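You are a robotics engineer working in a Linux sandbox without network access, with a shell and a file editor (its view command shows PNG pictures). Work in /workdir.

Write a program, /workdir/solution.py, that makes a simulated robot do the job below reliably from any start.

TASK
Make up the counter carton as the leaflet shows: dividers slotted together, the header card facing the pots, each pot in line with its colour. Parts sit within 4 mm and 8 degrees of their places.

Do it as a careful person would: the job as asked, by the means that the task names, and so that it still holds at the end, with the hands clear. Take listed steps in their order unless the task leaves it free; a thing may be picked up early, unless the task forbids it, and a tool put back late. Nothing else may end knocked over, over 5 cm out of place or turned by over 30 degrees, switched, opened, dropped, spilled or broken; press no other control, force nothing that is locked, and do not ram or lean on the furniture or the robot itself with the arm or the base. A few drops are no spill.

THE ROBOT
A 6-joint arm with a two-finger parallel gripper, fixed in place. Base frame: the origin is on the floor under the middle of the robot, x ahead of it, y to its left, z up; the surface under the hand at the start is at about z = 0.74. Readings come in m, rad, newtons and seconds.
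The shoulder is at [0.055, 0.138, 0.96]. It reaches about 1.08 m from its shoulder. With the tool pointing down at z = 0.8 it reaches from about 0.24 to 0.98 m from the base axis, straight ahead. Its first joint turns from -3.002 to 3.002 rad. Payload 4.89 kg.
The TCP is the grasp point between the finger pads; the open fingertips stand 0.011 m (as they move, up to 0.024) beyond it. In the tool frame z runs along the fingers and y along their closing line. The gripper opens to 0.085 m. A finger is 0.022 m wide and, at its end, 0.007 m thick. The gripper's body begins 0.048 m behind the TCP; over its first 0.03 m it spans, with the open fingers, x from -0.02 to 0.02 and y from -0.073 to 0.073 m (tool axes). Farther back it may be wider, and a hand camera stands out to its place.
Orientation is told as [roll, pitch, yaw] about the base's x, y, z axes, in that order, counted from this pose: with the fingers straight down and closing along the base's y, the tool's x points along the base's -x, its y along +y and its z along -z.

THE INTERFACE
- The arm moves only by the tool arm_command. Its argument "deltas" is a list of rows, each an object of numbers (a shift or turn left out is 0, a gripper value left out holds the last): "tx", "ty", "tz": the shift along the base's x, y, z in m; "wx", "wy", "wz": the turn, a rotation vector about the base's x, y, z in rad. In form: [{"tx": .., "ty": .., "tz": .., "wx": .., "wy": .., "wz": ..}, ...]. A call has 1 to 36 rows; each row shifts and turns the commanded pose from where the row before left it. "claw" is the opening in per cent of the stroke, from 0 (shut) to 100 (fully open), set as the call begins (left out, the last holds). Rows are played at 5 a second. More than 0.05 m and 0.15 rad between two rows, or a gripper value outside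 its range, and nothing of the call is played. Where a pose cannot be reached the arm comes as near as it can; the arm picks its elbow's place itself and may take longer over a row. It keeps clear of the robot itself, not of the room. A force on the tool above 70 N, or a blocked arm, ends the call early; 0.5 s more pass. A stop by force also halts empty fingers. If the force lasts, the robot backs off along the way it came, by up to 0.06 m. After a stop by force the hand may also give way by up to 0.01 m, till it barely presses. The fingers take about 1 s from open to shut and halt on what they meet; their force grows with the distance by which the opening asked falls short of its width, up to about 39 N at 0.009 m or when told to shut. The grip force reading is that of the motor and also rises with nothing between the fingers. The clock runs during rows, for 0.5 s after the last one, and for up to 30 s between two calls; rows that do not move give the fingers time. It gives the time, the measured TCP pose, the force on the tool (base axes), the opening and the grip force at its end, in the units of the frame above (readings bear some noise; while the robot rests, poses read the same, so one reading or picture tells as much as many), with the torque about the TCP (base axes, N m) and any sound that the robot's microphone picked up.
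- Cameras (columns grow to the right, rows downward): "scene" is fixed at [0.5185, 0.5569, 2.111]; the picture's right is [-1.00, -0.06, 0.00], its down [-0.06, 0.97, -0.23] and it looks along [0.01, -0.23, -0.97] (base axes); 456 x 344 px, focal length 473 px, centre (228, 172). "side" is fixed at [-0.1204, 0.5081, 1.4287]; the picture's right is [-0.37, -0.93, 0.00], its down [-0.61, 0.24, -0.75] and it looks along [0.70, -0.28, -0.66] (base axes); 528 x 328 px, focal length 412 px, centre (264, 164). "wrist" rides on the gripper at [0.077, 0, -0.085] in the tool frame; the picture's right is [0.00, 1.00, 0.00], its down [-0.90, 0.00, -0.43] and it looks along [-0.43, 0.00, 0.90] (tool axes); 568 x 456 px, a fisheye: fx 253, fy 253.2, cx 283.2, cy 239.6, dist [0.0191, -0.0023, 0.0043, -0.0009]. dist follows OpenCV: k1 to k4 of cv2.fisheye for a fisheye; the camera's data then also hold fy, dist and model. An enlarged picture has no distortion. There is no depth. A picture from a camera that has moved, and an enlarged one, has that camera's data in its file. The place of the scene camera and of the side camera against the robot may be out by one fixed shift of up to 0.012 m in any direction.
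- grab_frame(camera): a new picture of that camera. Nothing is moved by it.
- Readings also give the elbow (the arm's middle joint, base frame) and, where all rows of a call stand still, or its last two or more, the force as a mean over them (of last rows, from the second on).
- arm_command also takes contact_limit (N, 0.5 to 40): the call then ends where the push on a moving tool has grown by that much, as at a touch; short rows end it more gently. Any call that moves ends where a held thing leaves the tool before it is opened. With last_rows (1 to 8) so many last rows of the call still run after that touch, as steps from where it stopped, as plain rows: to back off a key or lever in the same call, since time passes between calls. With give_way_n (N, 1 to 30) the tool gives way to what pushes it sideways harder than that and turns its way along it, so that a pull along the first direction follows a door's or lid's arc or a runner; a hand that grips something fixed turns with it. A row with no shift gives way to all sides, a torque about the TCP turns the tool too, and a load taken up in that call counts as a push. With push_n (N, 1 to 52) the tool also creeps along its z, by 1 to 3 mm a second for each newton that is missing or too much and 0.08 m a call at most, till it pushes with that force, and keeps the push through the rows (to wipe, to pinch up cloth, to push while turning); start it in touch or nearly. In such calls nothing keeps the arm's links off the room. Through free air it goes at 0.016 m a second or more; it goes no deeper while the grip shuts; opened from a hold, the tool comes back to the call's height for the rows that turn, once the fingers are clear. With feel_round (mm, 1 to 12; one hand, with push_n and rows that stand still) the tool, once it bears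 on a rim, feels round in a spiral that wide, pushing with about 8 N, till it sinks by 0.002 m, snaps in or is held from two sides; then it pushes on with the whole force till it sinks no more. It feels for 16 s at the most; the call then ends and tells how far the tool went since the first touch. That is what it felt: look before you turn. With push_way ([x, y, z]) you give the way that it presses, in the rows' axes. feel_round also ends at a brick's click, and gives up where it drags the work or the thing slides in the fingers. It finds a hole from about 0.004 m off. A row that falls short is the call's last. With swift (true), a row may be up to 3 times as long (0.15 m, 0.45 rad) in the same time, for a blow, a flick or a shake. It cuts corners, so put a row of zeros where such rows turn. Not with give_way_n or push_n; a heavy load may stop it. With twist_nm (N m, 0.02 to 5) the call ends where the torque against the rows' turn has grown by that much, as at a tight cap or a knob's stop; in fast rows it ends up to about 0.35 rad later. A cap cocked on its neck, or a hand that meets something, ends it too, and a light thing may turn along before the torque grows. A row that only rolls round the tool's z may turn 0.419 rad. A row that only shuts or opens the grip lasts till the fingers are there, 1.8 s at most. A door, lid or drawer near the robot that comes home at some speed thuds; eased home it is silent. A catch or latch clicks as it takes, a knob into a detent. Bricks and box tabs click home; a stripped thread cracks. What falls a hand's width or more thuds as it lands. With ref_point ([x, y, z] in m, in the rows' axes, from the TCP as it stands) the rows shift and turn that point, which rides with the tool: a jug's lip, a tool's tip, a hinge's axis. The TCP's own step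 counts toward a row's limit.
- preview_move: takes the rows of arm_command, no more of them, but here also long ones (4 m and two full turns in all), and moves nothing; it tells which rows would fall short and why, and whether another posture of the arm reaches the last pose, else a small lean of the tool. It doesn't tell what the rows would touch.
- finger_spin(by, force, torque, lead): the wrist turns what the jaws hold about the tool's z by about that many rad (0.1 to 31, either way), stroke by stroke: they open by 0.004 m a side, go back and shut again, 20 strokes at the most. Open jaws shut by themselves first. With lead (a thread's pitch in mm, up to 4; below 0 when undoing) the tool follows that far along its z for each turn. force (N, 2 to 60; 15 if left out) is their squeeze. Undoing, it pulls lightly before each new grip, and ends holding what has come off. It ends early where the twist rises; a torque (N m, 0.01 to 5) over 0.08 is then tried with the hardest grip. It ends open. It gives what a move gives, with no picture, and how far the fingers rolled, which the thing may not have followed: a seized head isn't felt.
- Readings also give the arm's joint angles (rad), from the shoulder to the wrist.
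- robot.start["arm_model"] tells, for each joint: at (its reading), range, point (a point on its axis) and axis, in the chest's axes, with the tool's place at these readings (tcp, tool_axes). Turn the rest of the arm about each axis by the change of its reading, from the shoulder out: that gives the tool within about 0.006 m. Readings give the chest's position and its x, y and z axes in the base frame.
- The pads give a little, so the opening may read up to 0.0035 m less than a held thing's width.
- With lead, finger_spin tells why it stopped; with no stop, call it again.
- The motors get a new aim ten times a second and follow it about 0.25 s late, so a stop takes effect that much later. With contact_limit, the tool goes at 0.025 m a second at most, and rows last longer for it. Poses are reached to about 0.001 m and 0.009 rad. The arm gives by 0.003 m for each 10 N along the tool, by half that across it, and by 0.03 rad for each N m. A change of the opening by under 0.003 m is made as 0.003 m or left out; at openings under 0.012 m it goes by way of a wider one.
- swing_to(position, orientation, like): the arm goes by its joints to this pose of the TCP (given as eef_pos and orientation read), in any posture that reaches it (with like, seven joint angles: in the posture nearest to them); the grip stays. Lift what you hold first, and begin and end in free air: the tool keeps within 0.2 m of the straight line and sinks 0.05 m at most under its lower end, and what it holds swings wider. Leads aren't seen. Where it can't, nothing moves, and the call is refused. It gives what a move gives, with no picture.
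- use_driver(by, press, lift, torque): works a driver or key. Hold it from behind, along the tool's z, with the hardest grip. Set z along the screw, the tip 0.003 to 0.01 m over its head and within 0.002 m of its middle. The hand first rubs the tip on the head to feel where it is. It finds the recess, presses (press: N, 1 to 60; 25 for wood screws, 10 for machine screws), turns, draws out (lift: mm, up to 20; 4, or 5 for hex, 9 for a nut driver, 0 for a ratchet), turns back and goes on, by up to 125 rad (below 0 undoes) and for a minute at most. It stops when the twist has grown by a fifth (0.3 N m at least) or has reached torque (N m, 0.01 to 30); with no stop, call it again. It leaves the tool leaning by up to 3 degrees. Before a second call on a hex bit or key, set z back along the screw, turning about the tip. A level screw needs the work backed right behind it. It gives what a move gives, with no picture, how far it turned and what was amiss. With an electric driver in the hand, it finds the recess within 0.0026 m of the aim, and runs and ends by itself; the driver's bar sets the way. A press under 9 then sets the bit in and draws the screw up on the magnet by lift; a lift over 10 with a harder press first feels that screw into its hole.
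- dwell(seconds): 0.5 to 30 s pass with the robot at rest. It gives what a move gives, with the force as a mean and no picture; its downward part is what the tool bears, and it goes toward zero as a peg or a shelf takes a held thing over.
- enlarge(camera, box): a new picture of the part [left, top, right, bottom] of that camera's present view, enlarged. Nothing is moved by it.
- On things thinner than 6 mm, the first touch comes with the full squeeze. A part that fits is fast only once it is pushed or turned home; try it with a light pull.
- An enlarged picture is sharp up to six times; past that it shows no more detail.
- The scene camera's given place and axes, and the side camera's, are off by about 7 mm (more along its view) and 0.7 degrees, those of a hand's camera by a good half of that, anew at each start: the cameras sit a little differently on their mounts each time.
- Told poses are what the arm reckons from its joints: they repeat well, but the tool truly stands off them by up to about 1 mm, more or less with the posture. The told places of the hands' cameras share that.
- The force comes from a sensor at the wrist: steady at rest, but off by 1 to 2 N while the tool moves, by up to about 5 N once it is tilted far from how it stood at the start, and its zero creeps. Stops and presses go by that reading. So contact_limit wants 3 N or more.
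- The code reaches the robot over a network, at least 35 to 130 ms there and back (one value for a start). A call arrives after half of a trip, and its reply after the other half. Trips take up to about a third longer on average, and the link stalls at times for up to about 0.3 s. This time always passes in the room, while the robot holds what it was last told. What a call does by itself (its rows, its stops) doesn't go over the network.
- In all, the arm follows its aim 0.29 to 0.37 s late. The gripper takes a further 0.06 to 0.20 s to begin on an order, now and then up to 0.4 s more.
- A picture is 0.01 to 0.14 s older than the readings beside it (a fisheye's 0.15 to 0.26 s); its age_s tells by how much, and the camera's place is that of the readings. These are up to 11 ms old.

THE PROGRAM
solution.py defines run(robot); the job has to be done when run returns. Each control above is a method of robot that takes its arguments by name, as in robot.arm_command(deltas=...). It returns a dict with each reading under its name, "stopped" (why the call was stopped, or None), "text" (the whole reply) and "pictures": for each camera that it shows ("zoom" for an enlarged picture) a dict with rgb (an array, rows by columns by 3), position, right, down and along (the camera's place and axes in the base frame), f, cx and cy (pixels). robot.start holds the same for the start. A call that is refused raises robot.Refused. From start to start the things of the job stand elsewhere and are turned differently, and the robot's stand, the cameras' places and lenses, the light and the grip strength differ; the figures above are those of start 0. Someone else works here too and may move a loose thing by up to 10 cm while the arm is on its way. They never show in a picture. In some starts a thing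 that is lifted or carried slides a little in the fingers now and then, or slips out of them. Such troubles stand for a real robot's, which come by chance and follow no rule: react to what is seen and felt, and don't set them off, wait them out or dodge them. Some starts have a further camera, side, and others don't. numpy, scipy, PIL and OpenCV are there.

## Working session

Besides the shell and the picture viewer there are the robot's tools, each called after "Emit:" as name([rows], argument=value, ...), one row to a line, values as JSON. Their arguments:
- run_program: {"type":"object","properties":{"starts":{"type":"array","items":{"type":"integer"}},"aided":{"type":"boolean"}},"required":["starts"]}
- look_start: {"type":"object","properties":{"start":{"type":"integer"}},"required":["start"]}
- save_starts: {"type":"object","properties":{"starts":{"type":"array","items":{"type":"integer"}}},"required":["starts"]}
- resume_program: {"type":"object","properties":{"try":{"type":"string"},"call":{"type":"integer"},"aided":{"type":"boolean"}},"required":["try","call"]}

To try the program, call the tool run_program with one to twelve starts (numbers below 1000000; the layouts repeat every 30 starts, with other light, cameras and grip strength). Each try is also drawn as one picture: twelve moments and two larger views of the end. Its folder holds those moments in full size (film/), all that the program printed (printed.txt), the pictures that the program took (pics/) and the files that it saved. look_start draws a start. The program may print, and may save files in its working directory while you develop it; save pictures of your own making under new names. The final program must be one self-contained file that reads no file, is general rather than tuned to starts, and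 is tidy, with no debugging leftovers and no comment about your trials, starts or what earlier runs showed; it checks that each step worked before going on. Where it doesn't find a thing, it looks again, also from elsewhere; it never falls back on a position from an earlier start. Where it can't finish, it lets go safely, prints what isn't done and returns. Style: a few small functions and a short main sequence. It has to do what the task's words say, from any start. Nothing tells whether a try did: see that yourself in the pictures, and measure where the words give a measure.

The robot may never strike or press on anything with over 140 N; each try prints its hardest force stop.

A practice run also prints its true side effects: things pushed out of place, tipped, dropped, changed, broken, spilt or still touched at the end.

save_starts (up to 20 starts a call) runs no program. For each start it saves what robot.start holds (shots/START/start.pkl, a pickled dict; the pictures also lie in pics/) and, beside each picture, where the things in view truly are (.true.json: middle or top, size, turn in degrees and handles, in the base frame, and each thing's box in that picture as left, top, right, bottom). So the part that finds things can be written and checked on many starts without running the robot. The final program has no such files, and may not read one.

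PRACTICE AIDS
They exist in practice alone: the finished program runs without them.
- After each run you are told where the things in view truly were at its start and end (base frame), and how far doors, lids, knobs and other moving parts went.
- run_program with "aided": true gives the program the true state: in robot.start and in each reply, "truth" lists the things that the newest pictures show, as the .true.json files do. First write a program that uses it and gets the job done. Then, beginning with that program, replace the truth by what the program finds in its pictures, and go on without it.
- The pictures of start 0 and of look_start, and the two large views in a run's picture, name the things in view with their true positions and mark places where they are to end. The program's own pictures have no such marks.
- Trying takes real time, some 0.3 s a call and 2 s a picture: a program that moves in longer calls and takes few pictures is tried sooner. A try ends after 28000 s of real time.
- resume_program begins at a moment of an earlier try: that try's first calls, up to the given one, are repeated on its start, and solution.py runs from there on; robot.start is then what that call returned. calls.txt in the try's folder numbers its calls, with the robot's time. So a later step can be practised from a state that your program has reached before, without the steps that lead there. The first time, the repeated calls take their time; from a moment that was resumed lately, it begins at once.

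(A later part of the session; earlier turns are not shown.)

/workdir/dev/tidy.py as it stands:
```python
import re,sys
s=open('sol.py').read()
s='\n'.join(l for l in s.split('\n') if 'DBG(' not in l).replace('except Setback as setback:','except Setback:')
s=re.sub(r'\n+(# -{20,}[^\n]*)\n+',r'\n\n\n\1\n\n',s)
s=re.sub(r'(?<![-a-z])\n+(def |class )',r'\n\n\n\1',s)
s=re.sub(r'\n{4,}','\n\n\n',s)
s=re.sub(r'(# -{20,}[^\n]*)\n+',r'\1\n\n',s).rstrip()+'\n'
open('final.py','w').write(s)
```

Emit:
run_program(starts=[49,67,16,11], aided=true)

```text
start 49: the program ran to its end; ended at 1896 s after 945 calls; force stops 0; side effects: cc bolts1 was dropped, not set down; picture: runs/033_start49/film.png
truly, at the start (base frame, m): long divider middle [0.392, 0.442, 0.768], turned -135.0 degrees; short divider middle [0.428, 0.407, 0.768], turned -135.0 degrees; long divider middle [0.322, 0.513, 0.768], turned -135.0 degrees; short divider middle [0.357, 0.477, 0.768], turned -135.0 degrees; red bolt pot middle [0.884, 0.234, 0.759], turned -50.0 degrees; red bolt pot middle [0.85, 0.103, 0.779], turned -70.0 degrees; red bolt pot middle [0.447, 0.221, 0.779], turned 125.0 degrees; blue nut pot middle [0.752, 0.083, 0.779], turned -77.0 degrees; blue nut pot middle [0.684, 0.11, 0.779], turned 67.0 degrees; blue nut pot middle [0.564, 0.068, 0.779], turned -4.0 degrees; yellow washer pot middle [0.542, 0.139, 0.779], turned 170.0 degrees; yellow washer pot middle [0.593, -0.013, 0.779], turned -24.0 degrees; yellow washer pot middle [0.783, -0.083, 0.759], turned 44.0 degrees; header card middle [0.284, 0.55, 0.811], turned 45.0 degrees; counter carton middle [0.554, 0.321, 0.774], turned -45.0 degrees; carton kit board middle [0.52, 0.286, 0.754], turned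 -45.0 degrees
truly, at the end (base frame, m): long divider middle [0.568, 0.335, 0.772], turned 135.0 degrees; short divider middle [0.572, 0.299, 0.772], turned -135.0 degrees; long divider middle [0.535, 0.301, 0.772], turned 135.0 degrees; short divider middle [0.532, 0.337, 0.772], turned -135.0 degrees; red bolt pot middle [0.514, 0.358, 0.783], turned 18.0 degrees; red bolt pot middle [0.48, 0.325, 0.783], turned 47.0 degrees; red bolt pot middle [0.547, 0.391, 0.783], turned 143.0 degrees; blue nut pot middle [0.518, 0.286, 0.783], turned -47.0 degrees; blue nut pot middle [0.585, 0.352, 0.783], turned -50.0 degrees; blue nut pot middle [0.553, 0.318, 0.783], turned -85.0 degrees; yellow washer pot middle [0.625, 0.313, 0.783], turned -164.0 degrees; yellow washer pot middle [0.591, 0.279, 0.783], turned 0.0 degrees; yellow washer pot middle [0.558, 0.247, 0.783], turned 107.0 degrees; header card middle [0.604, 0.369, 0.815], turned -45.0 degrees; counter carton middle [0.554, 0.321, 0.774], turned -45.0 degrees; carton kit board middle [0.52, 0.286, 0.754], turned -45.0 degrees
The carton is made up.

start 67: the program ran to its end; ended at 1696 s after 924 calls; force stops 0; side effects: none; picture: runs/033_start67/film.png
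truly, at the start (base frame, m): long divider middle [0.534, 0.513, 0.768], turned -135.0 degrees; short divider middle [0.569, 0.477, 0.768], turned -135.0 degrees; long divider middle [0.463, 0.583, 0.768], turned -135.0 degrees; short divider middle [0.499, 0.548, 0.768], turned -135.0 degrees; red bolt pot middle [0.643, 0.285, 0.779], turned -141.0 degrees; red bolt pot middle [0.81, -0.001, 0.779], turned -71.0 degrees; red bolt pot middle [0.998, 0.329, 0.759], turned -46.0 degrees; blue nut pot middle [0.556, 0.254, 0.779], turned -10.0 degrees; blue nut pot middle [0.822, 0.249, 0.779], turned -29.0 degrees; blue nut pot middle [0.721, 0.152, 0.779], turned -7.0 degrees; yellow washer pot middle [0.991, 0.148, 0.779], turned -153.0 degrees; yellow washer pot middle [0.749, 0.062, 0.779], turned 88.0 degrees; yellow washer pot middle [0.896, 0.076, 0.779], turned 163.0 degrees; header card middle [0.426, 0.621, 0.811], turned 45.0 degrees; carton kit board middle [0.661, 0.357, 0.754], turned -45.0 degrees; counter carton middle [0.696, 0.391, 0.774], turned -45.0 degrees
truly, at the end (base frame, m): long divider middle [0.709, 0.405, 0.772], turned 135.0 degrees; short divider middle [0.712, 0.37, 0.772], turned -135.0 degrees; long divider middle [0.676, 0.372, 0.772], turned 135.0 degrees; short divider middle [0.673, 0.409, 0.772], turned -135.0 degrees; red bolt pot middle [0.688, 0.461, 0.783], turned -144.0 degrees; red bolt pot middle [0.654, 0.428, 0.783], turned -69.0 degrees; red bolt pot middle [1.231, 0.401, 0.759], turned -173.0 degrees; blue nut pot middle [0.556, 0.254, 0.779], turned -10.0 degrees; blue nut pot middle [0.822, 0.249, 0.779], turned -29.0 degrees; blue nut pot middle [0.721, 0.152, 0.779], turned -7.0 degrees; yellow washer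 pot middle [0.991, 0.148, 0.779], turned -153.0 degrees; yellow washer pot middle [0.749, 0.062, 0.779], turned 88.0 degrees; yellow washer pot middle [0.896, 0.076, 0.779], turned 163.0 degrees; header card middle [0.499, 0.695, 0.811], turned 45.0 degrees; counter carton middle [0.695, 0.391, 0.774], turned -45.0 degrees; carton kit board middle [0.661, 0.357, 0.754], turned -45.0 degrees
Stopped: not every pot is in its cell. Not done: the pots, the header card.

start 16: the program ran to its end; ended at 2816 s after 1345 calls; force stops 0; side effects: cc nuts0 was dropped, not set down; cc bolts1 was dropped, not set down; picture: runs/033_start16/film.png
truly, at the start (base frame, m): long divider middle [0.499, 0.477, 0.768], turned -135.0 degrees; short divider middle [0.534, 0.442, 0.768], turned -135.0 degrees; long divider middle [0.428, 0.548, 0.768], turned -135.0 degrees; short divider middle [0.463, 0.513, 0.768], turned -135.0 degrees; red bolt pot middle [0.593, 0.152, 0.779], turned -92.0 degrees; red bolt pot middle [0.839, 0.094, 0.779], turned -45.0 degrees; red bolt pot middle [0.725, 0.048, 0.779], turned 129.0 degrees; blue nut pot middle [0.844, 0.327, 0.779], turned -106.0 degrees; blue nut pot middle [1.031, 0.111, 0.759], turned -132.0 degrees; blue nut pot middle [0.986, 0.269, 0.758], turned -45.0 degrees; yellow washer pot middle [0.638, 0.1, 0.779], turned 31.0 degrees; yellow washer pot middle [0.776, 0.283, 0.779], turned -137.0 degrees; yellow washer pot middle [0.911, 0.071, 0.779], turned 105.0 degrees; header card middle [0.39, 0.585, 0.811], turned 45.0 degrees; carton kit board middle [0.626, 0.322, 0.754], turned -45.0 degrees; counter carton middle [0.66, 0.356, 0.774], turned -45.0 degrees
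truly, at the end (base frame, m): long divider middle [0.675, 0.37, 0.772], turned 135.0 degrees; short divider middle [0.678, 0.334, 0.772], turned -135.0 degrees; long divider middle [0.642, 0.337, 0.772], turned 135.0 degrees; short divider middle [0.639, 0.373, 0.772], turned -135.0 degrees; red bolt pot middle [0.653, 0.426, 0.783], turned -59.0 degrees; red bolt pot middle [0.586, 0.36, 0.783], turned 18.0 degrees; red bolt pot middle [0.62, 0.393, 0.783], turned 162.0 degrees; blue nut pot middle [0.692, 0.387, 0.783], turned -81.0 degrees; blue nut pot middle [0.625, 0.32, 0.783], turned -7.0 degrees; blue nut pot middle [0.658, 0.353, 0.783], turned 15.0 degrees; yellow washer pot middle [0.698, 0.315, 0.783], turned 40.0 degrees; yellow washer pot middle [0.731, 0.348, 0.783], turned -119.0 degrees; yellow washer pot middle [0.665, 0.281, 0.783], turned 116.0 degrees; header card middle [0.711, 0.405, 0.815], turned -45.0 degrees; counter carton middle [0.661, 0.356, 0.774], turned -45.0 degrees; carton kit board middle [0.626, 0.322, 0.754], turned -45.0 degrees
The carton is made up.

start 11: the program ran to its end; ended at 1836 s after 973 calls; force stops 0; side effects: cc bolts1 on the floor; cc bolts1 was dropped, not set down; cc bolts0 was dropped, not set down; picture: runs/033_start11/film.png
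truly, at the start (base frame, m): long divider middle [0.569, 0.336, 0.768], turned -135.0 degrees; short divider middle [0.605, 0.301, 0.768], turned -135.0 degrees; long divider middle [0.499, 0.407, 0.768], turned -135.0 degrees; short divider middle [0.534, 0.371, 0.768], turned -135.0 degrees; red bolt pot middle [0.939, -0.197, 0.758], turned 45.0 degrees; red bolt pot middle [0.794, -0.129, 0.779], turned 24.0 degrees; red bolt pot middle [0.718, -0.057, 0.779], turned 151.0 degrees; blue nut pot middle [0.928, -0.068, 0.779], turned 122.0 degrees; blue nut pot middle [1.042, -0.001, 0.779], turned -171.0 degrees; blue nut pot middle [0.692, 0.011, 0.779], turned 78.0 degrees; yellow washer pot middle [0.834, 0.07, 0.779], turned -57.0 degrees; yellow washer pot middle [0.603, 0.146, 0.779], turned 97.0 degrees; yellow washer pot middle [1.033, 0.152, 0.759], turned 125.0 degrees; header card middle [0.461, 0.444, 0.811], turned 45.0 degrees
truly, at the end (base frame, m): long divider middle [0.746, 0.229, 0.772], turned 135.0 degrees; short divider middle [0.749, 0.193, 0.772], turned -134.0 degrees; long divider middle [0.713, 0.195, 0.772], turned 135.0 degrees; short divider middle [0.709, 0.231, 0.772], turned -135.0 degrees; red bolt pot middle [0.69, 0.251, 0.783], turned 175.0 degrees; red bolt pot middle [0.664, -0.393, 0.019], turned -33.0 degrees; red bolt pot middle [0.723, 0.285, 0.783], turned -161.0 degrees; blue nut pot middle [0.928, -0.068, 0.779], turned 122.0 degrees; blue nut pot middle [1.042, -0.001, 0.779], turned -171.0 degrees; blue nut pot middle [0.692, 0.011, 0.779], turned 78.0 degrees; yellow washer pot middle [0.834, 0.07, 0.779], turned -57.0 degrees; yellow washer pot middle [0.603, 0.146, 0.779], turned 97.0 degrees; yellow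 washer pot middle [1.033, 0.152, 0.759], turned 125.0 degrees; header card middle [0.536, 0.517, 0.811], turned 45.0 degrees; carton leaflet middle [0.962, 0.39, 0.873], turned -52.0 degrees; counter carton middle [0.731, 0.215, 0.774], turned -45.0 degrees
Stopped: not every pot is in its cell. Not done: the pots, the header card.
```

```bash
cd /workdir; ls runs | tail -12; grep -E "DROPPED|left the|> move_pot" runs/033_start67/log.txt | head -60; echo; grep -E "DROPPED|left the|> move_pot" runs/033_start11/log.txt | head -60
```

```text
031_start5
031_start51
031_start53
031_start7
032_start22
032_start3
032_start49
032_start53
033_start11
033_start16
033_start49
033_start67
 > move_pot (red[  38.  -108.1   30.3] tilt0 s0.92 err[-0.  1.  0.] t0, <[-54.9  47.6  34.3] [ 0.   0.  -0.1]>) #168
 > move_pot (red[258.3 173.9  10.3] tilt90 s0.85 err[0. 1. 0.] t90, <[-55.    0.6  34.3] [ 0.   0.  -0.1]>) #191
     #201 {} [258.3 167.7 153.6] F [-0.4, -1.7, -0.8] gap 0.0305 stopped in row 4: the held thing left the tool; the commande 
 > move_pot (red[249.  174.5  10.3] tilt90 s0.86 err[0. 0. 0.] t90, <[-55.    0.6  34.3] [ 0.   0.  -0.1]>) #214
DROPPED pot 10 14
 > move_pot (red[ 358.1 -191.9   30.3] tilt0 s0.85 err[-0.  1.  0.] t0, <[-55.    0.6  34.3] [ 0.   0.  -0.1]>) #239
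DROPPED pot 5 12
 > move_pot (red[237.8 -47.8  19.3] tilt90 s0.86 err[0. 0. 0.] t90, <[-55.    0.6  34.3] [ 0.   0.  -0.1]>) #264
DROPPED pot 16 20
 > move_pot (red[277.7  34.   19.3] tilt90 s0.79 err[-0.  1.  0.] t90, <[-55.    0.6  34.3] [ 0.   0.  -0.1]>) #289
 > move_pot (red[273.9  29.7  30.3] tilt0 s0.92 err[ 0. -1.  0.] t0, <[-55.    0.6  34.3] [ 0.   0.  -0.1]>) #312
DROPPED pot 6 9
 > move_pot (red[58.6 -6.3 56.4] tilt52 s0.84 err[1. 1. 3.] t54, <[-55.    0.6  34.3] [ 0.   0.  -0.1]>) #337
 > move_pot (red[58.4 -6.1 56.3] tilt52 s0.82 err[0. 1. 3.] t54, <[-55.    0.6  34.3] [ 0.   0.  -0.1]>) #355
 > move_pot (red[149.6  81.3  30.3] tilt0 s0.94 err[ 0. -0.  0.] t0, <[-55.    0.6  34.3] [ 0.   0.  -0.1]>) #378
 > move_pot (red[373.9 389.4  10.3] tilt90 s0.74 err[2. 0. 0.] t90, <[-55.  -46.4  34.3] [ 0.   0.  -0.1]>) #401
 > move_pot (red[373.7 389.6  10.3] tilt90 s0.77 err[2. 1. 0.] t90, <[-55.  -46.4  34.3] [ 0.   0.  -0.1]>) #414
 > move_pot (red[373.9 389.2  10.3] tilt90 s0.75 err[2. 0. 0.] t90, <[-55.  -46.4  34.3] [ 0.   0.  -0.1]>) #427
 > move_pot (red[373.9 388.7  10.3] tilt90 s0.72 err[ 2. -0.  0.] t90, <[-55.  -46.4  34.3] [ 0.   0.  -0.1]>) #440
 > move_pot (red[373.9 389.1  10.3] tilt90 s0.77 err[2. 0. 0.] t90, <[-55.  -46.4  34.3] [ 0.   0.  -0.1]>) #453
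 > move_pot (red[374.1 388.7  10.3] tilt90 s0.71 err[ 2. -0.  0.] t90, <[-55.  -46.4  34.3] [ 0.   0.  -0.1]>) #466
 > move_pot (red[373.8 389.   10.3] tilt90 s0.76 err[ 2. -0.  0.] t90, <[-55.  -46.4  34.3] [ 0.   0.  -0.1]>) #479
 > move_pot (red[373.8 388.3  10.3] tilt90 s0.75 err[ 2. -1.  0.] t90, <[-55.  -46.4  34.3] [ 0.   0.  -0.1]>) #492
 > move_pot (red[373.9 388.9  10.3] tilt90 s0.74 err[ 2. -0.  0.] t90, <[-55.  -46.4  34.3] [ 0.   0.  -0.1]>) #505
 > move_pot (red[373.5 388.8  10.3] tilt90 s0.76 err[ 2. -0.  0.] t90, <[-55.  -46.4  34.3] [ 0.   0.  -0.1]>) #518
 > move_pot (red[374.1 388.9  10.3] tilt90 s0.73 err[ 2. -0.  0.] t90, <[-55.  -46.4  34.3] [ 0.   0.  -0.1]>) #531
 > move_pot (red[373.8 389.3  10.3] tilt90 s0.74 err[2. 0. 0.] t90, <[-55.  -46.4  34.3] [ 0.   0.  -0.1]>) #544
 > move_pot (red[373.5 389.1  10.3] tilt90 s0.75 err[2. 0. 0.] t90, <[-55.  -46.4  34.3] [ 0.   0.  -0.1]>) #557
 > move_pot (red[374.1 389.5  10.3] tilt90 s0.73 err[2. 1. 0.] t90, <[-55.  -46.4  34.3] [ 0.   0.  -0.1]>) #570
 > move_pot (red[373.3 388.8  10.3] tilt90 s0.73 err[ 1. -0.  0.] t90, <[-55.  -46.4  34.3] [ 0.   0.  -0.1]>) #583
 > move_pot (red[373.9 388.9  10.3] tilt90 s0.74 err[ 2. -0.  0.] t90, <[-55.  -46.4  34.3] [ 0.   0.  -0.1]>) #596
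 > move_pot (red[373.8 389.4  10.3] tilt90 s0.76 err[2. 0. 0.] t90, <[-55.  -46.4  34.3] [ 0.   0.  -0.1]>) #609
 > move_pot (red[373.6 389.4  10.3] tilt90 s0.73 err[2. 0. 0.] t90, <[-55.  -46.4  34.3] [ 0.   0.  -0.1]>) #622
 > move_pot (red[373.6 389.1  10.3] tilt90 s0.75 err[2. 0. 0.] t90, <[-55.  -46.4  34.3] [ 0.   0.  -0.1]>) #635
 > move_pot (red[373.5 388.6  10.3] tilt90 s0.74 err[ 2. -0.  0.] t90, <[-55.  -46.4  34.3] [ 0.   0.  -0.1]>) #648
 > move_pot (red[373.6 389.6  10.3] tilt90 s0.76 err[2. 1. 0.] t90, <[-55.  -46.4  34.3] [ 0.   0.  -0.1]>) #661
 > move_pot (red[373.9 390.   10.3] tilt90 s0.75 err[2. 1. 0.] t90, <[-55.  -46.4  34.3] [ 0.   0.  -0.1]>) #674
 > move_pot (red[373.5 388.4  10.3] tilt90 s0.71 err[ 2. -1.  0.] t90, <[-55.  -46.4  34.3] [ 0.   0.  -0.1]>) #687
 > move_pot (red[373.9 390.2  10.3] tilt90 s0.75 err[2. 1. 0.] t90, <[-55.  -46.4  34.3] [ 0.   0.  -0.1]>) #700
 > move_pot (red[373.8 388.6  10.3] tilt90 s0.73 err[ 2. -0.  0.] t90, <[-55.  -46.4  34.3] [ 0.   0.  -0.1]>) #713
 > move_pot (red[373.6 388.7  10.3] tilt90 s0.73 err[ 2. -0.  0.] t90, <[-55.  -46.4  34.3] [ 0.   0.  -0.1]>) #726
 > move_pot (red[373.8 389.   10.3] tilt90 s0.74 err[2. 0. 0.] t90, <[-55.  -46.4  34.3] [ 0.   0.  -0.1]>) #739
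 > move_pot (red[373.9 389.4  10.3] tilt90 s0.74 err[2. 0. 0.] t90, <[-55.  -46.4  34.3] [ 0.   0.  -0.1]>) #752
 > move_pot (red[373.7 389.2  10.3] tilt90 s0.74 err[2. 0. 0.] t90, <[-55.  -46.4  34.3] [ 0.   0.  -0.1]>) #765
 > move_pot (red[373.9 388.9  10.3] tilt90 s0.74 err[ 2. -0.  0.] t90, <[-55.  -46.4  34.3] [ 0.   0.  -0.1]>) #778
 > move_pot (red[373.8 389.3  10.3] tilt90 s0.77 err[2. 0. 0.] t90, <[-55.  -46.4  34.3] [ 0.   0.  -0.1]>) #791
 > move_pot (red[373.7 388.8  10.3] tilt90 s0.76 err[ 2. -0.  0.] t90, <[-55.  -46.4  34.3] [ 0.   0.  -0.1]>) #804
 > move_pot (red[373.8 389.   10.3] tilt90 s0.76 err[2. 0. 0.] t90, <[-55.  -46.4  34.3] [ 0.   0.  -0.1]>) #817
 > move_pot (red[374.  389.1  10.3] tilt90 s0.76 err[2. 0. 0.] t90, <[-55.  -46.4  34.3] [ 0.   0.  -0.1]>) #830
 > move_pot (red[373.9 388.8  10.3] tilt90 s0.75 err[ 2. -0.  0.] t90, <[-55.  -46.4  34.3] [ 0.   0.  -0.1]>) #843
 > move_pot (red[373.8 389.3  10.3] tilt90 s0.74 err[2. 0. 0.] t90, <[-55.  -46.4  34.3] [ 0.   0.  -0.1]>) #856
 > move_pot (red[373.7 389.1  10.3] tilt90 s0.75 err[2. 0. 0.] t90, <[-55.  -46.4  34.3] [ 0.   0.  -0.1]>) #869
 > move_pot (red[373.9 389.4  10.3] tilt90 s0.76 err[2. 0. 0.] t90, <[-55.  -46.4  34.3] [ 0.   0.  -0.1]>) #882
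 > move_pot (red[373.6 388.8  10.3] tilt90 s0.75 err[ 2. -0.  0.] t90, <[-55.  -46.4  34.3] [ 0.   0.  -0.1]>) #895
 > move_pot (red[373.8 389.1  10.3] tilt90 s0.75 err[2. 0. 0.] t90, <[-55.  -46.4  34.3] [ 0.   0.  -0.1]>) #908

 > move_pot (red[ 184.  -196.6   29.6] tilt0 s0.88 err[ 1.  1. -0.] t0, <[-54.   47.2  33.6] [0.  0.  0.1]>) #173
 > move_pot (red[ 288.6 -194.6   29.6] tilt0 s0.93 err[ 1.  0. -0.] t0, <[-53.9   0.2  33.6] [0.  0.  0.1]>) #196
DROPPED pot 0 10
 > move_pot (red[ 438.5 -140.5    9.6] tilt90 s0.88 err[ 0. -0.  1.] t90, <[-53.9   0.2  33.6] [0.  0.  0.1]>) #220
DROPPED pot 3 12
 > move_pot (red[455.5 -77.7   9.6] tilt90 s0.89 err[ 0.  0. -0.] t90, <[-53.9   0.2  33.6] [0.  0.  0.1]>) #245
 > move_pot (red[253.7 -92.8  18.6] tilt90 s0.80 err[ 1. -1.  1.] t90, <[-53.9   0.2  33.6] [0.  0.  0.1]>) #273
DROPPED pot 13 21
 > move_pot (red[ 208.4 -132.5   18.6] tilt90 s0.86 err[ 1. -0. -0.] t90, <[-53.9   0.2  33.6] [0.  0.  0.1]>) #299
 > move_pot (red[251.7 -95.8  18.6] tilt90 s0.82 err[ 1. -0. -0.] t90, <[-53.9   0.2  33.6] [0.  0.  0.1]>) #327
 > move_pot (red[251.2 -95.1  29.6] tilt0 s0.91 err[ 1. -1. -0.] t0, <[-53.9   0.2  33.6] [0.  0.  0.1]>) #351
DROPPED pot 2 8
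 > move_pot (red[211.4 -70.3  18.6] tilt90 s0.83 err[ 1. -1. -0.] t90, <[-53.9   0.2  33.6] [0.  0.  0.1]>) #376
DROPPED pot 3 10
 > move_pot (red[245.3 -91.3  18.6] tilt90 s0.81 err[ 1. -1. -0.] t90, <[-53.9   0.2  33.6] [0.  0.  0.1]>) #401
 > move_pot (red[250.4 -94.1  18.6] tilt90 s0.83 err[ 0. -0. -0.] t90, <[-53.9   0.2  33.6] [0.  0.  0.1]>) #429
 > move_pot (red[251.5 -93.9  29.6] tilt0 s0.94 err[ 1. -1. -0.] t0, <[-53.9   0.2  33.6] [0.  0.  0.1]>) #453
```

```bash
cd /workdir/dev; cat build.sh; ./build.sh final; wc ../solution.py; sed -n 1,420p ../solution.py
```

```text
#!/bin/bash
cd /workdir/dev; cat src/*.py > sol.py; python tidy.py
if [ "$1" = dev ]; then cat sol.py hook.py > ../solution.py; fi
if [ "$1" = final ]; then cp final.py ../solution.py; fi
 1381  9211 69816 ../solution.py
"""Makes up the counter carton: long dividers, short dividers, red, blue and yellow pots, header card.

Lengths are in mm. A pose is a 4 x 4 matrix in the base frame. The carton's frame has its origin on the
board under the middle cell, x to the right along the long walls and y toward the header's pocket.
"""
from collections import namedtuple
from functools import partial
from itertools import product

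import cv2
import numpy as np
from scipy.ndimage import gaussian_filter1d, map_coordinates
from scipy.spatial.transform import Rotation

X, Y, Z = np.eye(3)
DEG = np.pi / 180
norm = np.linalg.norm
RANDOM = np.random.default_rng(0)

STROKE, WIDE, NARROW = 85.0, 54.0, 44.0         # openings: in full, round a loose pot and round one in the carton
FINGERTIP, SHUT_TIP = 22.5, 24.0                # beyond the TCP: round a pot, and on a card
HOVER = 60.0                                    # the hand comes this far along its fingers to a grip
UPPER_ARM, FOREARM, WRIST_LINK, ARM_OFFSET, WRIST = 425.0, 392.0, 100.0, 134.0, 242.0
ARM_FOLDED, ARM_SPAN = 180.0, 808.0             # from the shoulder to the forearm's end: the least and the most

TABLE_Z = 740.0
TRAVEL_Z, HIGH_Z, TURN_Z = TABLE_Z + 170, TABLE_Z + 200, TABLE_Z + 310     # a held card is turned at the last
BOARD_THICK = 9.0
WOOD = np.array([195, 172, 128])                # pictures are balanced to give the board this colour
BOARD = (-390, -210), (390, 120)                # corners, in the carton's frame
CARTON = (-84, -72), (84, 79)
FLOOR, WALL_TOP, BACK_TOP = 4.0, 43.0, 51.0
POCKET = 74.0                                   # y of the header's pocket
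RACK_SLOTS, RACK_ROWS = (-150, -200, -250, -300, -352), (-72, 22)    # x and y of the rack's pairs of blocks
RACK_DEPTH = 14.0
CARD_THICK, CARD_GRIP = 3.0, 4.0                # a card is gripped with the TCP just over its top edge
CARRY = 64.0                                    # a card is carried this high over its slot

POT_HALF, LID_RADIUS, BODY_RADIUS = 30.0, 19.0, 18.0
POT_SQUEEZE = 30.0                              # the opening asked for to hold a pot
BAND, LID = (-18.0, 0.0), (16.0, 30.0)          # coloured stretches, along the axis from the pot's middle
COLOURS = ("red", "blue", "yellow")             # columns from left to right, as on the header
COLUMN_PITCH, ROW_PITCH = 55.0, 47.0

Pot = namedtuple("Pot", "colour pose score")    # origin in its middle, z toward the lid
Pinch = namedtuple("Pinch", "cost hand opening outward side grip")

# A card's origin is in the middle of its top edge, with x along it and the print toward -y. mark is a line on its
# right half that tells top from bottom (in a slot, on a label); warmth is red over blue in the bare card's colour.
Card = namedtuple("Card", "name length height mark warmth")
LONG = Card("long divider", 160, 38, ((COLUMN_PITCH / 2, 0, -4), (COLUMN_PITCH / 2, 0, -13)), 1.65)
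SHORT = Card("short divider", 136, 38, ((ROW_PITCH / 2, 0, -25), (ROW_PITCH / 2, 0, -34)), 1.15)
HEADER = Card("header card", 160, 125, ((35, 0, -49), (72, 0, -49)), 1.65)
LEAFLET, LEAFLET_LEAN = Card("leaflet", 420, 297, None, None), 28 * DEG


class Trouble(Exception):
    """A step that cannot be finished."""


class Setback(Trouble):
    """A step that went wrong and is worth another try."""


# ---------------------------------------------------------------- geometry

def pose(place=(0, 0, 0), turn=(0, 0, 0)):
    """The pose(s) with these places and rotation vectors."""
    place, turn = np.broadcast_arrays(np.asarray(place, float), np.asarray(turn, float))
    out = np.tile(np.eye(4), place.shape[:-1] + (1, 1))
    out[..., :3, :3] = Rotation.from_rotvec(turn.reshape(-1, 3).copy()).as_matrix().reshape(place.shape + (3,))
    out[..., :3, 3] = place
    return out


def spins(step):
    """Turns about z all the way round, step degrees apart."""
    return pose(turn=np.outer(np.arange(0, 360, step) * DEG, Z))


def place_of(frame):
    return frame[..., :3, 3]


def axis_of(frame, index=2):
    return frame[..., :3, index]


def turn_of(frame):
    return Rotation.from_matrix(frame[..., :3, :3]).as_rotvec()


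def inverse(frame):
    return np.linalg.inv(frame)


def shifted(frame, by):
    return pose(by) @ frame


def at_height(frame, height):
    return shifted(frame, (height - frame[..., 2, 3:]) * Z)


def apply(frame, points):
    """Points given in a frame (or in each of a stack of frames), told in its parent."""
    points = np.asarray(points, float)
    if frame.ndim == 2:
        return points @ frame[:3, :3].T + frame[:3, 3]
    return points @ np.swapaxes(frame[:, :3, :3], 1, 2) + frame[:, None, :3, 3]


def unit(vectors):
    return vectors / (norm(vectors, axis=-1, keepdims=True) + 1e-12)


def angle_between(a, b):
    return np.arccos(np.clip(np.sum(a * b, -1), -1, 1))


def swing(a, b):
    """The shortest rotation vector that takes direction a to direction b."""
    return unit(np.cross(a, b) + 1e-9 * X) * angle_between(a, b)[..., None]


def wrap(angle):
    return (angle + np.pi) % (2 * np.pi) - np.pi


def box_distance(points, low, high):
    """Signed distance from an axis-aligned box."""
    beyond = np.maximum(np.subtract(low, points), np.subtract(points, high))
    return norm(np.maximum(beyond, 0), axis=-1) + np.minimum(beyond.max(-1), 0)


# ---------------------------------------------------------------- pictures

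class View:
    """A picture with its camera; mount is the camera's true pose in its told frame, gain its colour balance."""

    def __init__(self, picture, mount=np.eye(4), gain=1):
        self.rgb = cv2.GaussianBlur(np.float32(gain) * picture["rgb"], (0, 0), 0.7)
        self.told = pose(1000 * np.asarray(picture["position"]))
        axes = np.transpose([picture["right"], picture["down"], picture["along"]])
        self.told[:3, :3] = Rotation.from_matrix(axes).as_matrix()
        self.camera = self.told @ mount
        self.bend = picture["dist"] if picture.get("model") == "fisheye" else None
        self.focal = np.array([picture["f"], picture.get("fy", picture["f"])])
        self.centre = np.array([picture["cx"], picture["cy"]]) - 0.6

    def project(self, points, camera=None):
        local = apply(inverse(self.camera if camera is None else camera), points)
        if self.bend is None:
            return self.centre + self.focal * local[..., :2] / np.maximum(local[..., 2:], 1e-3)
        off = np.arctan2(norm(local[..., :2], axis=-1, keepdims=True), local[..., 2:])
        return self.centre + self.focal * unit(local[..., :2]) * off * np.polyval([*self.bend[::-1], 1], off ** 2)

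    def ray(self, pixel):
        flat = (np.asarray(pixel) - self.centre) / self.focal
        if self.bend is None:
            return self.camera[:3, :3] @ unit(np.append(flat, 1))
        off = norm(flat)
        for _ in range(5):
            off = norm(flat) / np.polyval([*self.bend[::-1], 1], off ** 2)
        return self.camera[:3, :3] @ np.append(unit(flat) * np.sin(off), np.cos(off))

    def cover(self, corners):
        """The mask of the convex body with these corners."""
        skin = np.clip(self.project((corners[:, None] + corners).reshape(-1, 3) / 2), -5000, 5000)
        return cv2.fillConvexPoly(np.zeros(self.rgb.shape[:2]), cv2.convexHull(skin.round().astype(np.int32)), 1)

    def shows(self, pixels, margin=0):
        framed = np.all((pixels >= margin) & (pixels <= np.array(self.rgb.shape[1::-1]) - 1 - margin), -1)
        return framed if self.bend is None else framed & (norm(pixels - self.centre, axis=-1) < self.centre[0])


def sample(image, pixels):
    if image.ndim == 3:
        return np.stack([sample(image[..., k], pixels) for k in range(image.shape[2])], -1)
    return map_coordinates(image, [pixels[..., 1], pixels[..., 0]], order=1, mode="nearest")


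def ramp(values, low, high):
    return np.clip((values - low) / (high - low), 0, 1)


def edge(start, end, outward, count):
    """Points of a straight outline, each as (place, tangent, outward direction)."""
    places = np.linspace(start, end, count)
    return np.stack(np.broadcast_arrays(places, unit(np.subtract(end, start)), np.asarray(outward, float)), 1)


def edge_normals(view, frame, outline):
    """Where the outline's points are in the picture, and their outward normals there."""
    pixels, ahead, outside = (view.project(apply(frame, outline[:, 0] + 0.2 * step))
                              for step in (0, outline[:, 1], outline[:, 2]))
    normals = unit(ahead - pixels)[..., ::-1] * (1, -1)
    return pixels, normals * np.sign(np.sum(normals * (outside - pixels), -1, keepdims=True))


def find_edges(view, image, frame, outline, reach):
    """For each outline point, the pixel within reach along its normal where the image falls most steeply."""
    pixels, normals = edge_normals(view, frame, outline)
    steps = np.arange(-reach - 2, reach + 2.1, 0.5)
    profiles = sample(image, pixels[:, None] + steps[:, None] * normals[:, None])
    fall = -gaussian_filter1d(profiles, 1.5, axis=1, order=1)
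    best = 3 + np.argmax((fall * np.exp(-0.3 * (steps / reach) ** 2))[:, 3:-3], 1)
    before, peak, after = (fall[np.arange(len(best)), best + k] for k in (-1, 0, 1))
    shift = steps[best] + np.clip(0.25 * (after - before) / np.maximum(2 * peak - before - after, 1e-6), -0.5, 0.5)
    found = pixels + shift[:, None] * normals
    good = (peak > 0.03) & view.shows(found, 4)
    return outline[good, 0], found[good], normals[good]


def fit_outline(views, images, frame, outline_of, slack, reaches, mount_slack=0):
    """Moves frame until the thing's outline lies on the edges of the images (1 on the thing, 0 beside it).

    slack tells how far it may shift and turn in its own axes, mount_slack the same for the camera on its mount.
    reaches are the search distances, round by round. Gives the frame, the mount and the share of outline seen.
    """
    mount = inverse(views[0].told) @ views[0].camera
    scale = np.concatenate([slack, np.broadcast_to(mount_slack, 6)])
    free = np.flatnonzero(scale)

    def moved(change):
        change = (change * scale).reshape(4, 3)
        return frame @ pose(*change[:2]), mount @ pose(*change[2:])

    def misfit(change):
        thing, seat = moved(change)
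        return np.concatenate([np.sum((view.project(apply(thing, points), view.told @ seat) - found) * normals, 1)
                               for view, (points, found, normals) in zip(views, edges)])

    change = np.zeros(12)
    for reach in reaches:
        thing, seat = moved(change)
        edges, total = [], 0
        for view, image in zip(views, images):
            view.camera = view.told @ seat
            eye = place_of(inverse(thing) @ view.camera)
            outline, span = outline_of(eye), max(2.0, reach * view.focal[0] / norm(eye))
            edges.append(find_edges(view, image, thing, outline, span))
            total += view.shows(view.project(apply(thing, outline[:, 0]))).sum()
        for width in (span, span / 3, span / 6):
            errors = misfit(change)
            slopes = np.stack([(misfit(change + 1e-3 * np.eye(12)[k]) - errors) / 1e-3 for k in free], 1)
            weighted = slopes.T / (1 + (errors / max(width, 0.6)) ** 2) ** 2
            change[free] -= np.linalg.solve(weighted @ slopes + np.eye(len(free)), weighted @ errors + change[free])
    return *moved(change), np.sum(np.abs(misfit(change)) < max(1.2, 0.8 * view.focal[0] / norm(eye))) / max(total, 1)


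# ---------------------------------------------------------------- the arm

class Arm:
    """The robot. The hand's frame has its origin at the TCP, z toward the wrist and the camera on its -x side."""

    def __init__(self, robot):
        self.robot, self.mount, self.gain, self.asked = robot, np.eye(4), 1, STROKE
        self.room = lambda points: points[..., 2] - TABLE_Z     # how far points are from what is known to be in the way
        self.note(robot.start)
        self.aim = self.hand
        self.lens = self.picture()
        self.seat = inverse(self.hand) @ self.lens.told
        self.shoulder = 1000 * np.add(robot.start["chest position"], robot.start["arm_model"]["point"][0])

    def note(self, reply):
        turn = Rotation.from_euler("xyz", reply["orientation"]).as_rotvec()
        self.hand, self.gap = pose(1000 * np.array(reply["eef_pos"]), turn), 1000 * reply["finger_gap"]
        return reply.get("stopped")

    def posture(self, hands):
        """For hand poses: the angles (arm's bearing, wrist's pitch, roll and spin) and the forearm's end pose."""
        wrist = apply(hands, [WRIST * Z])[:, 0]
        x, y, _ = (wrist - self.shoulder).T
        bearing = np.arctan2(y, x) - np.arcsin(np.minimum(ARM_OFFSET / np.hypot(x, y), 1))
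        plane = pose(wrist, np.outer(bearing, Z))
        local = inverse(plane) @ hands
        pitch, spin = np.arctan2(local[:, 0, 2], local[:, 2, 2]), np.arctan2(local[:, 1, 0], local[:, 1, 1])
        roll = angle_between(axis_of(local), Y) - np.pi / 2
        forearm = plane @ pose(turn=np.outer(pitch, Y)) @ pose((-WRIST_LINK, -ARM_OFFSET, 0))
        return np.column_stack([bearing, pitch, roll, spin]), forearm

    def reaches(self, hands):
        angles, forearm = self.posture(hands)
        stretch = place_of(forearm) - self.shoulder
        span = norm(stretch, axis=1)
        fold = np.arccos(np.clip((UPPER_ARM ** 2 + span ** 2 - FOREARM ** 2) / (2 * UPPER_ARM * span), -1, 1))
        out = norm((apply(hands, [WRIST * Z])[:, 0] - self.shoulder)[:, :2], axis=1)
        return ((ARM_FOLDED < span) & (span < ARM_SPAN) & (out > 250)
                & (fold - angle_between(unit(stretch), Z) < 12 * DEG)
                & (abs(angles[:, 3]) < 165 * DEG) & (abs(angles[:, 2]) < 60 * DEG))

    def can_travel(self, hands):
        return self.reaches(hands) & self.reaches(at_height(hands, TRAVEL_Z))

    def path(self, goal, step):
        """Poses along a straight line, turning the way that keeps the wrist within its range."""
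        ends = np.stack([self.aim, goal])
        angles = self.posture(ends)[0]
        bearing, pitch, roll, spin = angles[1] - angles[0]
        count = 2 + int(max(norm(np.diff(place_of(ends), axis=0)) / step,
                            (abs(bearing) + abs(spin) + np.hypot(pitch, roll)) / 0.14))
        poses = pose(np.linspace(*place_of(ends), count))
        for angle, axis in zip(np.linspace(*angles, count).T, (Z, Y, X, Z)):
            poses = poses @ pose(turn=np.outer(angle, axis))
        return poses[1:]

    def move(self, goal, step, **options):
        """Tells whether the hand got there."""
        rows = []
        for waypoint in self.path(goal, step):
            row = np.round([*place_of(waypoint - self.aim) / 1000, *turn_of(waypoint @ inverse(self.aim))], 4)
            self.aim = pose(place_of(self.aim) + 1000 * row[:3], row[3:]) @ pose(turn=turn_of(self.aim))
            rows.append(dict(zip(("tx", "ty", "tz", "wx", "wy", "wz"), row.tolist())))
        rows += [{}, {}]
        stopped = any(self.note(self.robot.arm_command(deltas=rows[k:k + 36], **options))
                      for k in range(0, len(rows), 36))
        if stopped or norm(place_of(self.hand - goal)) > 3:
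            self.aim = self.hand
            return False
        return True

    def go(self, goal, step=40):
        if not self.move(goal, step):
            raise Setback("a move was stopped")

    def feel(self, goal, force=5, step=4):
        """Moves gently; tells whether the hand touched something on the way."""
        return not self.move(goal, step, contact_limit=force)

    def has_room(self, hands):
        middles, radii = hand_spheres(STROKE)
        return np.all(self.room(apply(hands, middles)) > radii + 5, 1)

    def raised(self, hand, height):
        """That pose lifted to this height, or as high as the arm reaches."""
        over = at_height(hand, np.linspace([max(height, hand[2, 3])], hand[2, 3:], 12))
        return over[self.reaches(over).argmax()]

    def travel(self, goal, height=TRAVEL_Z):
        """Goes up, across and down; gently where it is low or near something."""
        for end in (self.raised(self.aim, height), self.raised(goal, height), goal):
            if np.abs(apply(end - self.aim, 100 * np.eye(3))).max() < 0.3:
                continue
            if end[2, 3] > TRAVEL_Z - 1 and self.has_room(self.path(end, 20)).all():
                self.go(end, 25 if self.loaded() else 40)
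            elif self.feel(end, 15, 5):
                raise Setback("the hand met something on its way")

    def jaws(self, opening):
        self.asked = opening
        self.note(self.robot.arm_command(deltas=[{}], claw=float(min(opening / STROKE, 1) * 100)))

    def loaded(self):
        return self.gap > self.asked + 1.5

    def holds(self, width):
        return self.asked < width - 2 and abs(self.gap - width) < min(width / 2, 4)

    def let_go(self, opening):
        self.jaws(opening)
        self.move(self.aim @ pose(45 * Z), 15)

    def set_down(self):
        self.feel(at_height(self.aim, TABLE_Z + FINGERTIP), 4, 2)

    def come_free(self):
        """Lowers what the hand may hold until it rests on something, and lets go."""
        if self.loaded():
            self.set_down()
        self.let_go(max(self.gap + 7, 14))

    def picture(self, camera="wrist"):
        picture = self.robot.grab_frame(camera=camera)["pictures"][camera]
        return View(picture, self.mount, self.gain) if camera == "wrist" else View(picture)

    def look(self, eye, target, radius=None):
        """A view of target with the camera at eye and the hand turned like it; enlarged if a radius is given.

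        Where the arm can't reach that pose or has no room there, it leans about the target.
        """
        sideways = unit(np.cross(Z, target - self.shoulder))
        leans = np.outer(sorted(range(-50, 51, 2), key=abs), DEG * sideways)
        hands = pose(target, leans) @ pose(-target) @ eye @ pose(-place_of(self.seat))
        self.travel(hands[np.argmax(2 * self.has_room(hands) + self.can_travel(hands))])
        if radius is None:
            return self.picture()
        local = apply(inverse(self.hand @ self.seat @ self.mount), target)
        angles = np.add.outer(np.arctan2(local[:2], local[2]), np.arctan2((-radius, radius), norm(local)))
        corners = self.lens.project(list(product(*np.tan(np.clip(angles, -1.1, 1.1)), [1])), np.eye(4))
        box = np.clip(np.sort(corners, 0)[1:3], 0, self.lens.rgb.shape[1::-1]).astype(int).ravel().tolist()
        return View(self.robot.enlarge(camera="wrist", box=box)["pictures"]["zoom"], self.mount, self.gain)


# ---------------------------------------------------------------- finding the carton

def woodiness(rgb):
    red, green, blue = np.moveaxis(rgb + 8, -1, 0)
    return ramp(red / blue, 1.15, 1.3) * ramp(red / green, 1.6, 1.4) * ramp(red, 50, 80)


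def navy(rgb):
    red, _, blue = np.moveaxis(rgb + 8, -1, 0)
    return ramp(blue / red, 1.2, 1.45) * ramp(red, 125, 100)


def spot_carton(views):
    """The carton's rough pose, from a map of the table top matched with a navy box on a wooden board."""
    cell = 6.0
    ground = np.stack(np.meshgrid(np.arange(-300, 1600, cell), np.arange(-1200, 1200, cell),
                                  [TABLE_Z + 20], indexing="ij"), -1)[:, :, 0]
    layers, looks = 0, 1e-3
    for view in views:
        pixels = view.project(ground)
        rgb, seen = sample(view.rgb, pixels), view.shows(pixels)[..., None]
        layers, looks = layers + seen * np.dstack([woodiness(rgb), navy(rgb)]), looks + seen
    layers = (layers / looks).astype(np.float32)
    half = 78
    around = ground[:2 * half + 1, :2 * half + 1] - ground[half, half]
    best, found = 0.75, None
```

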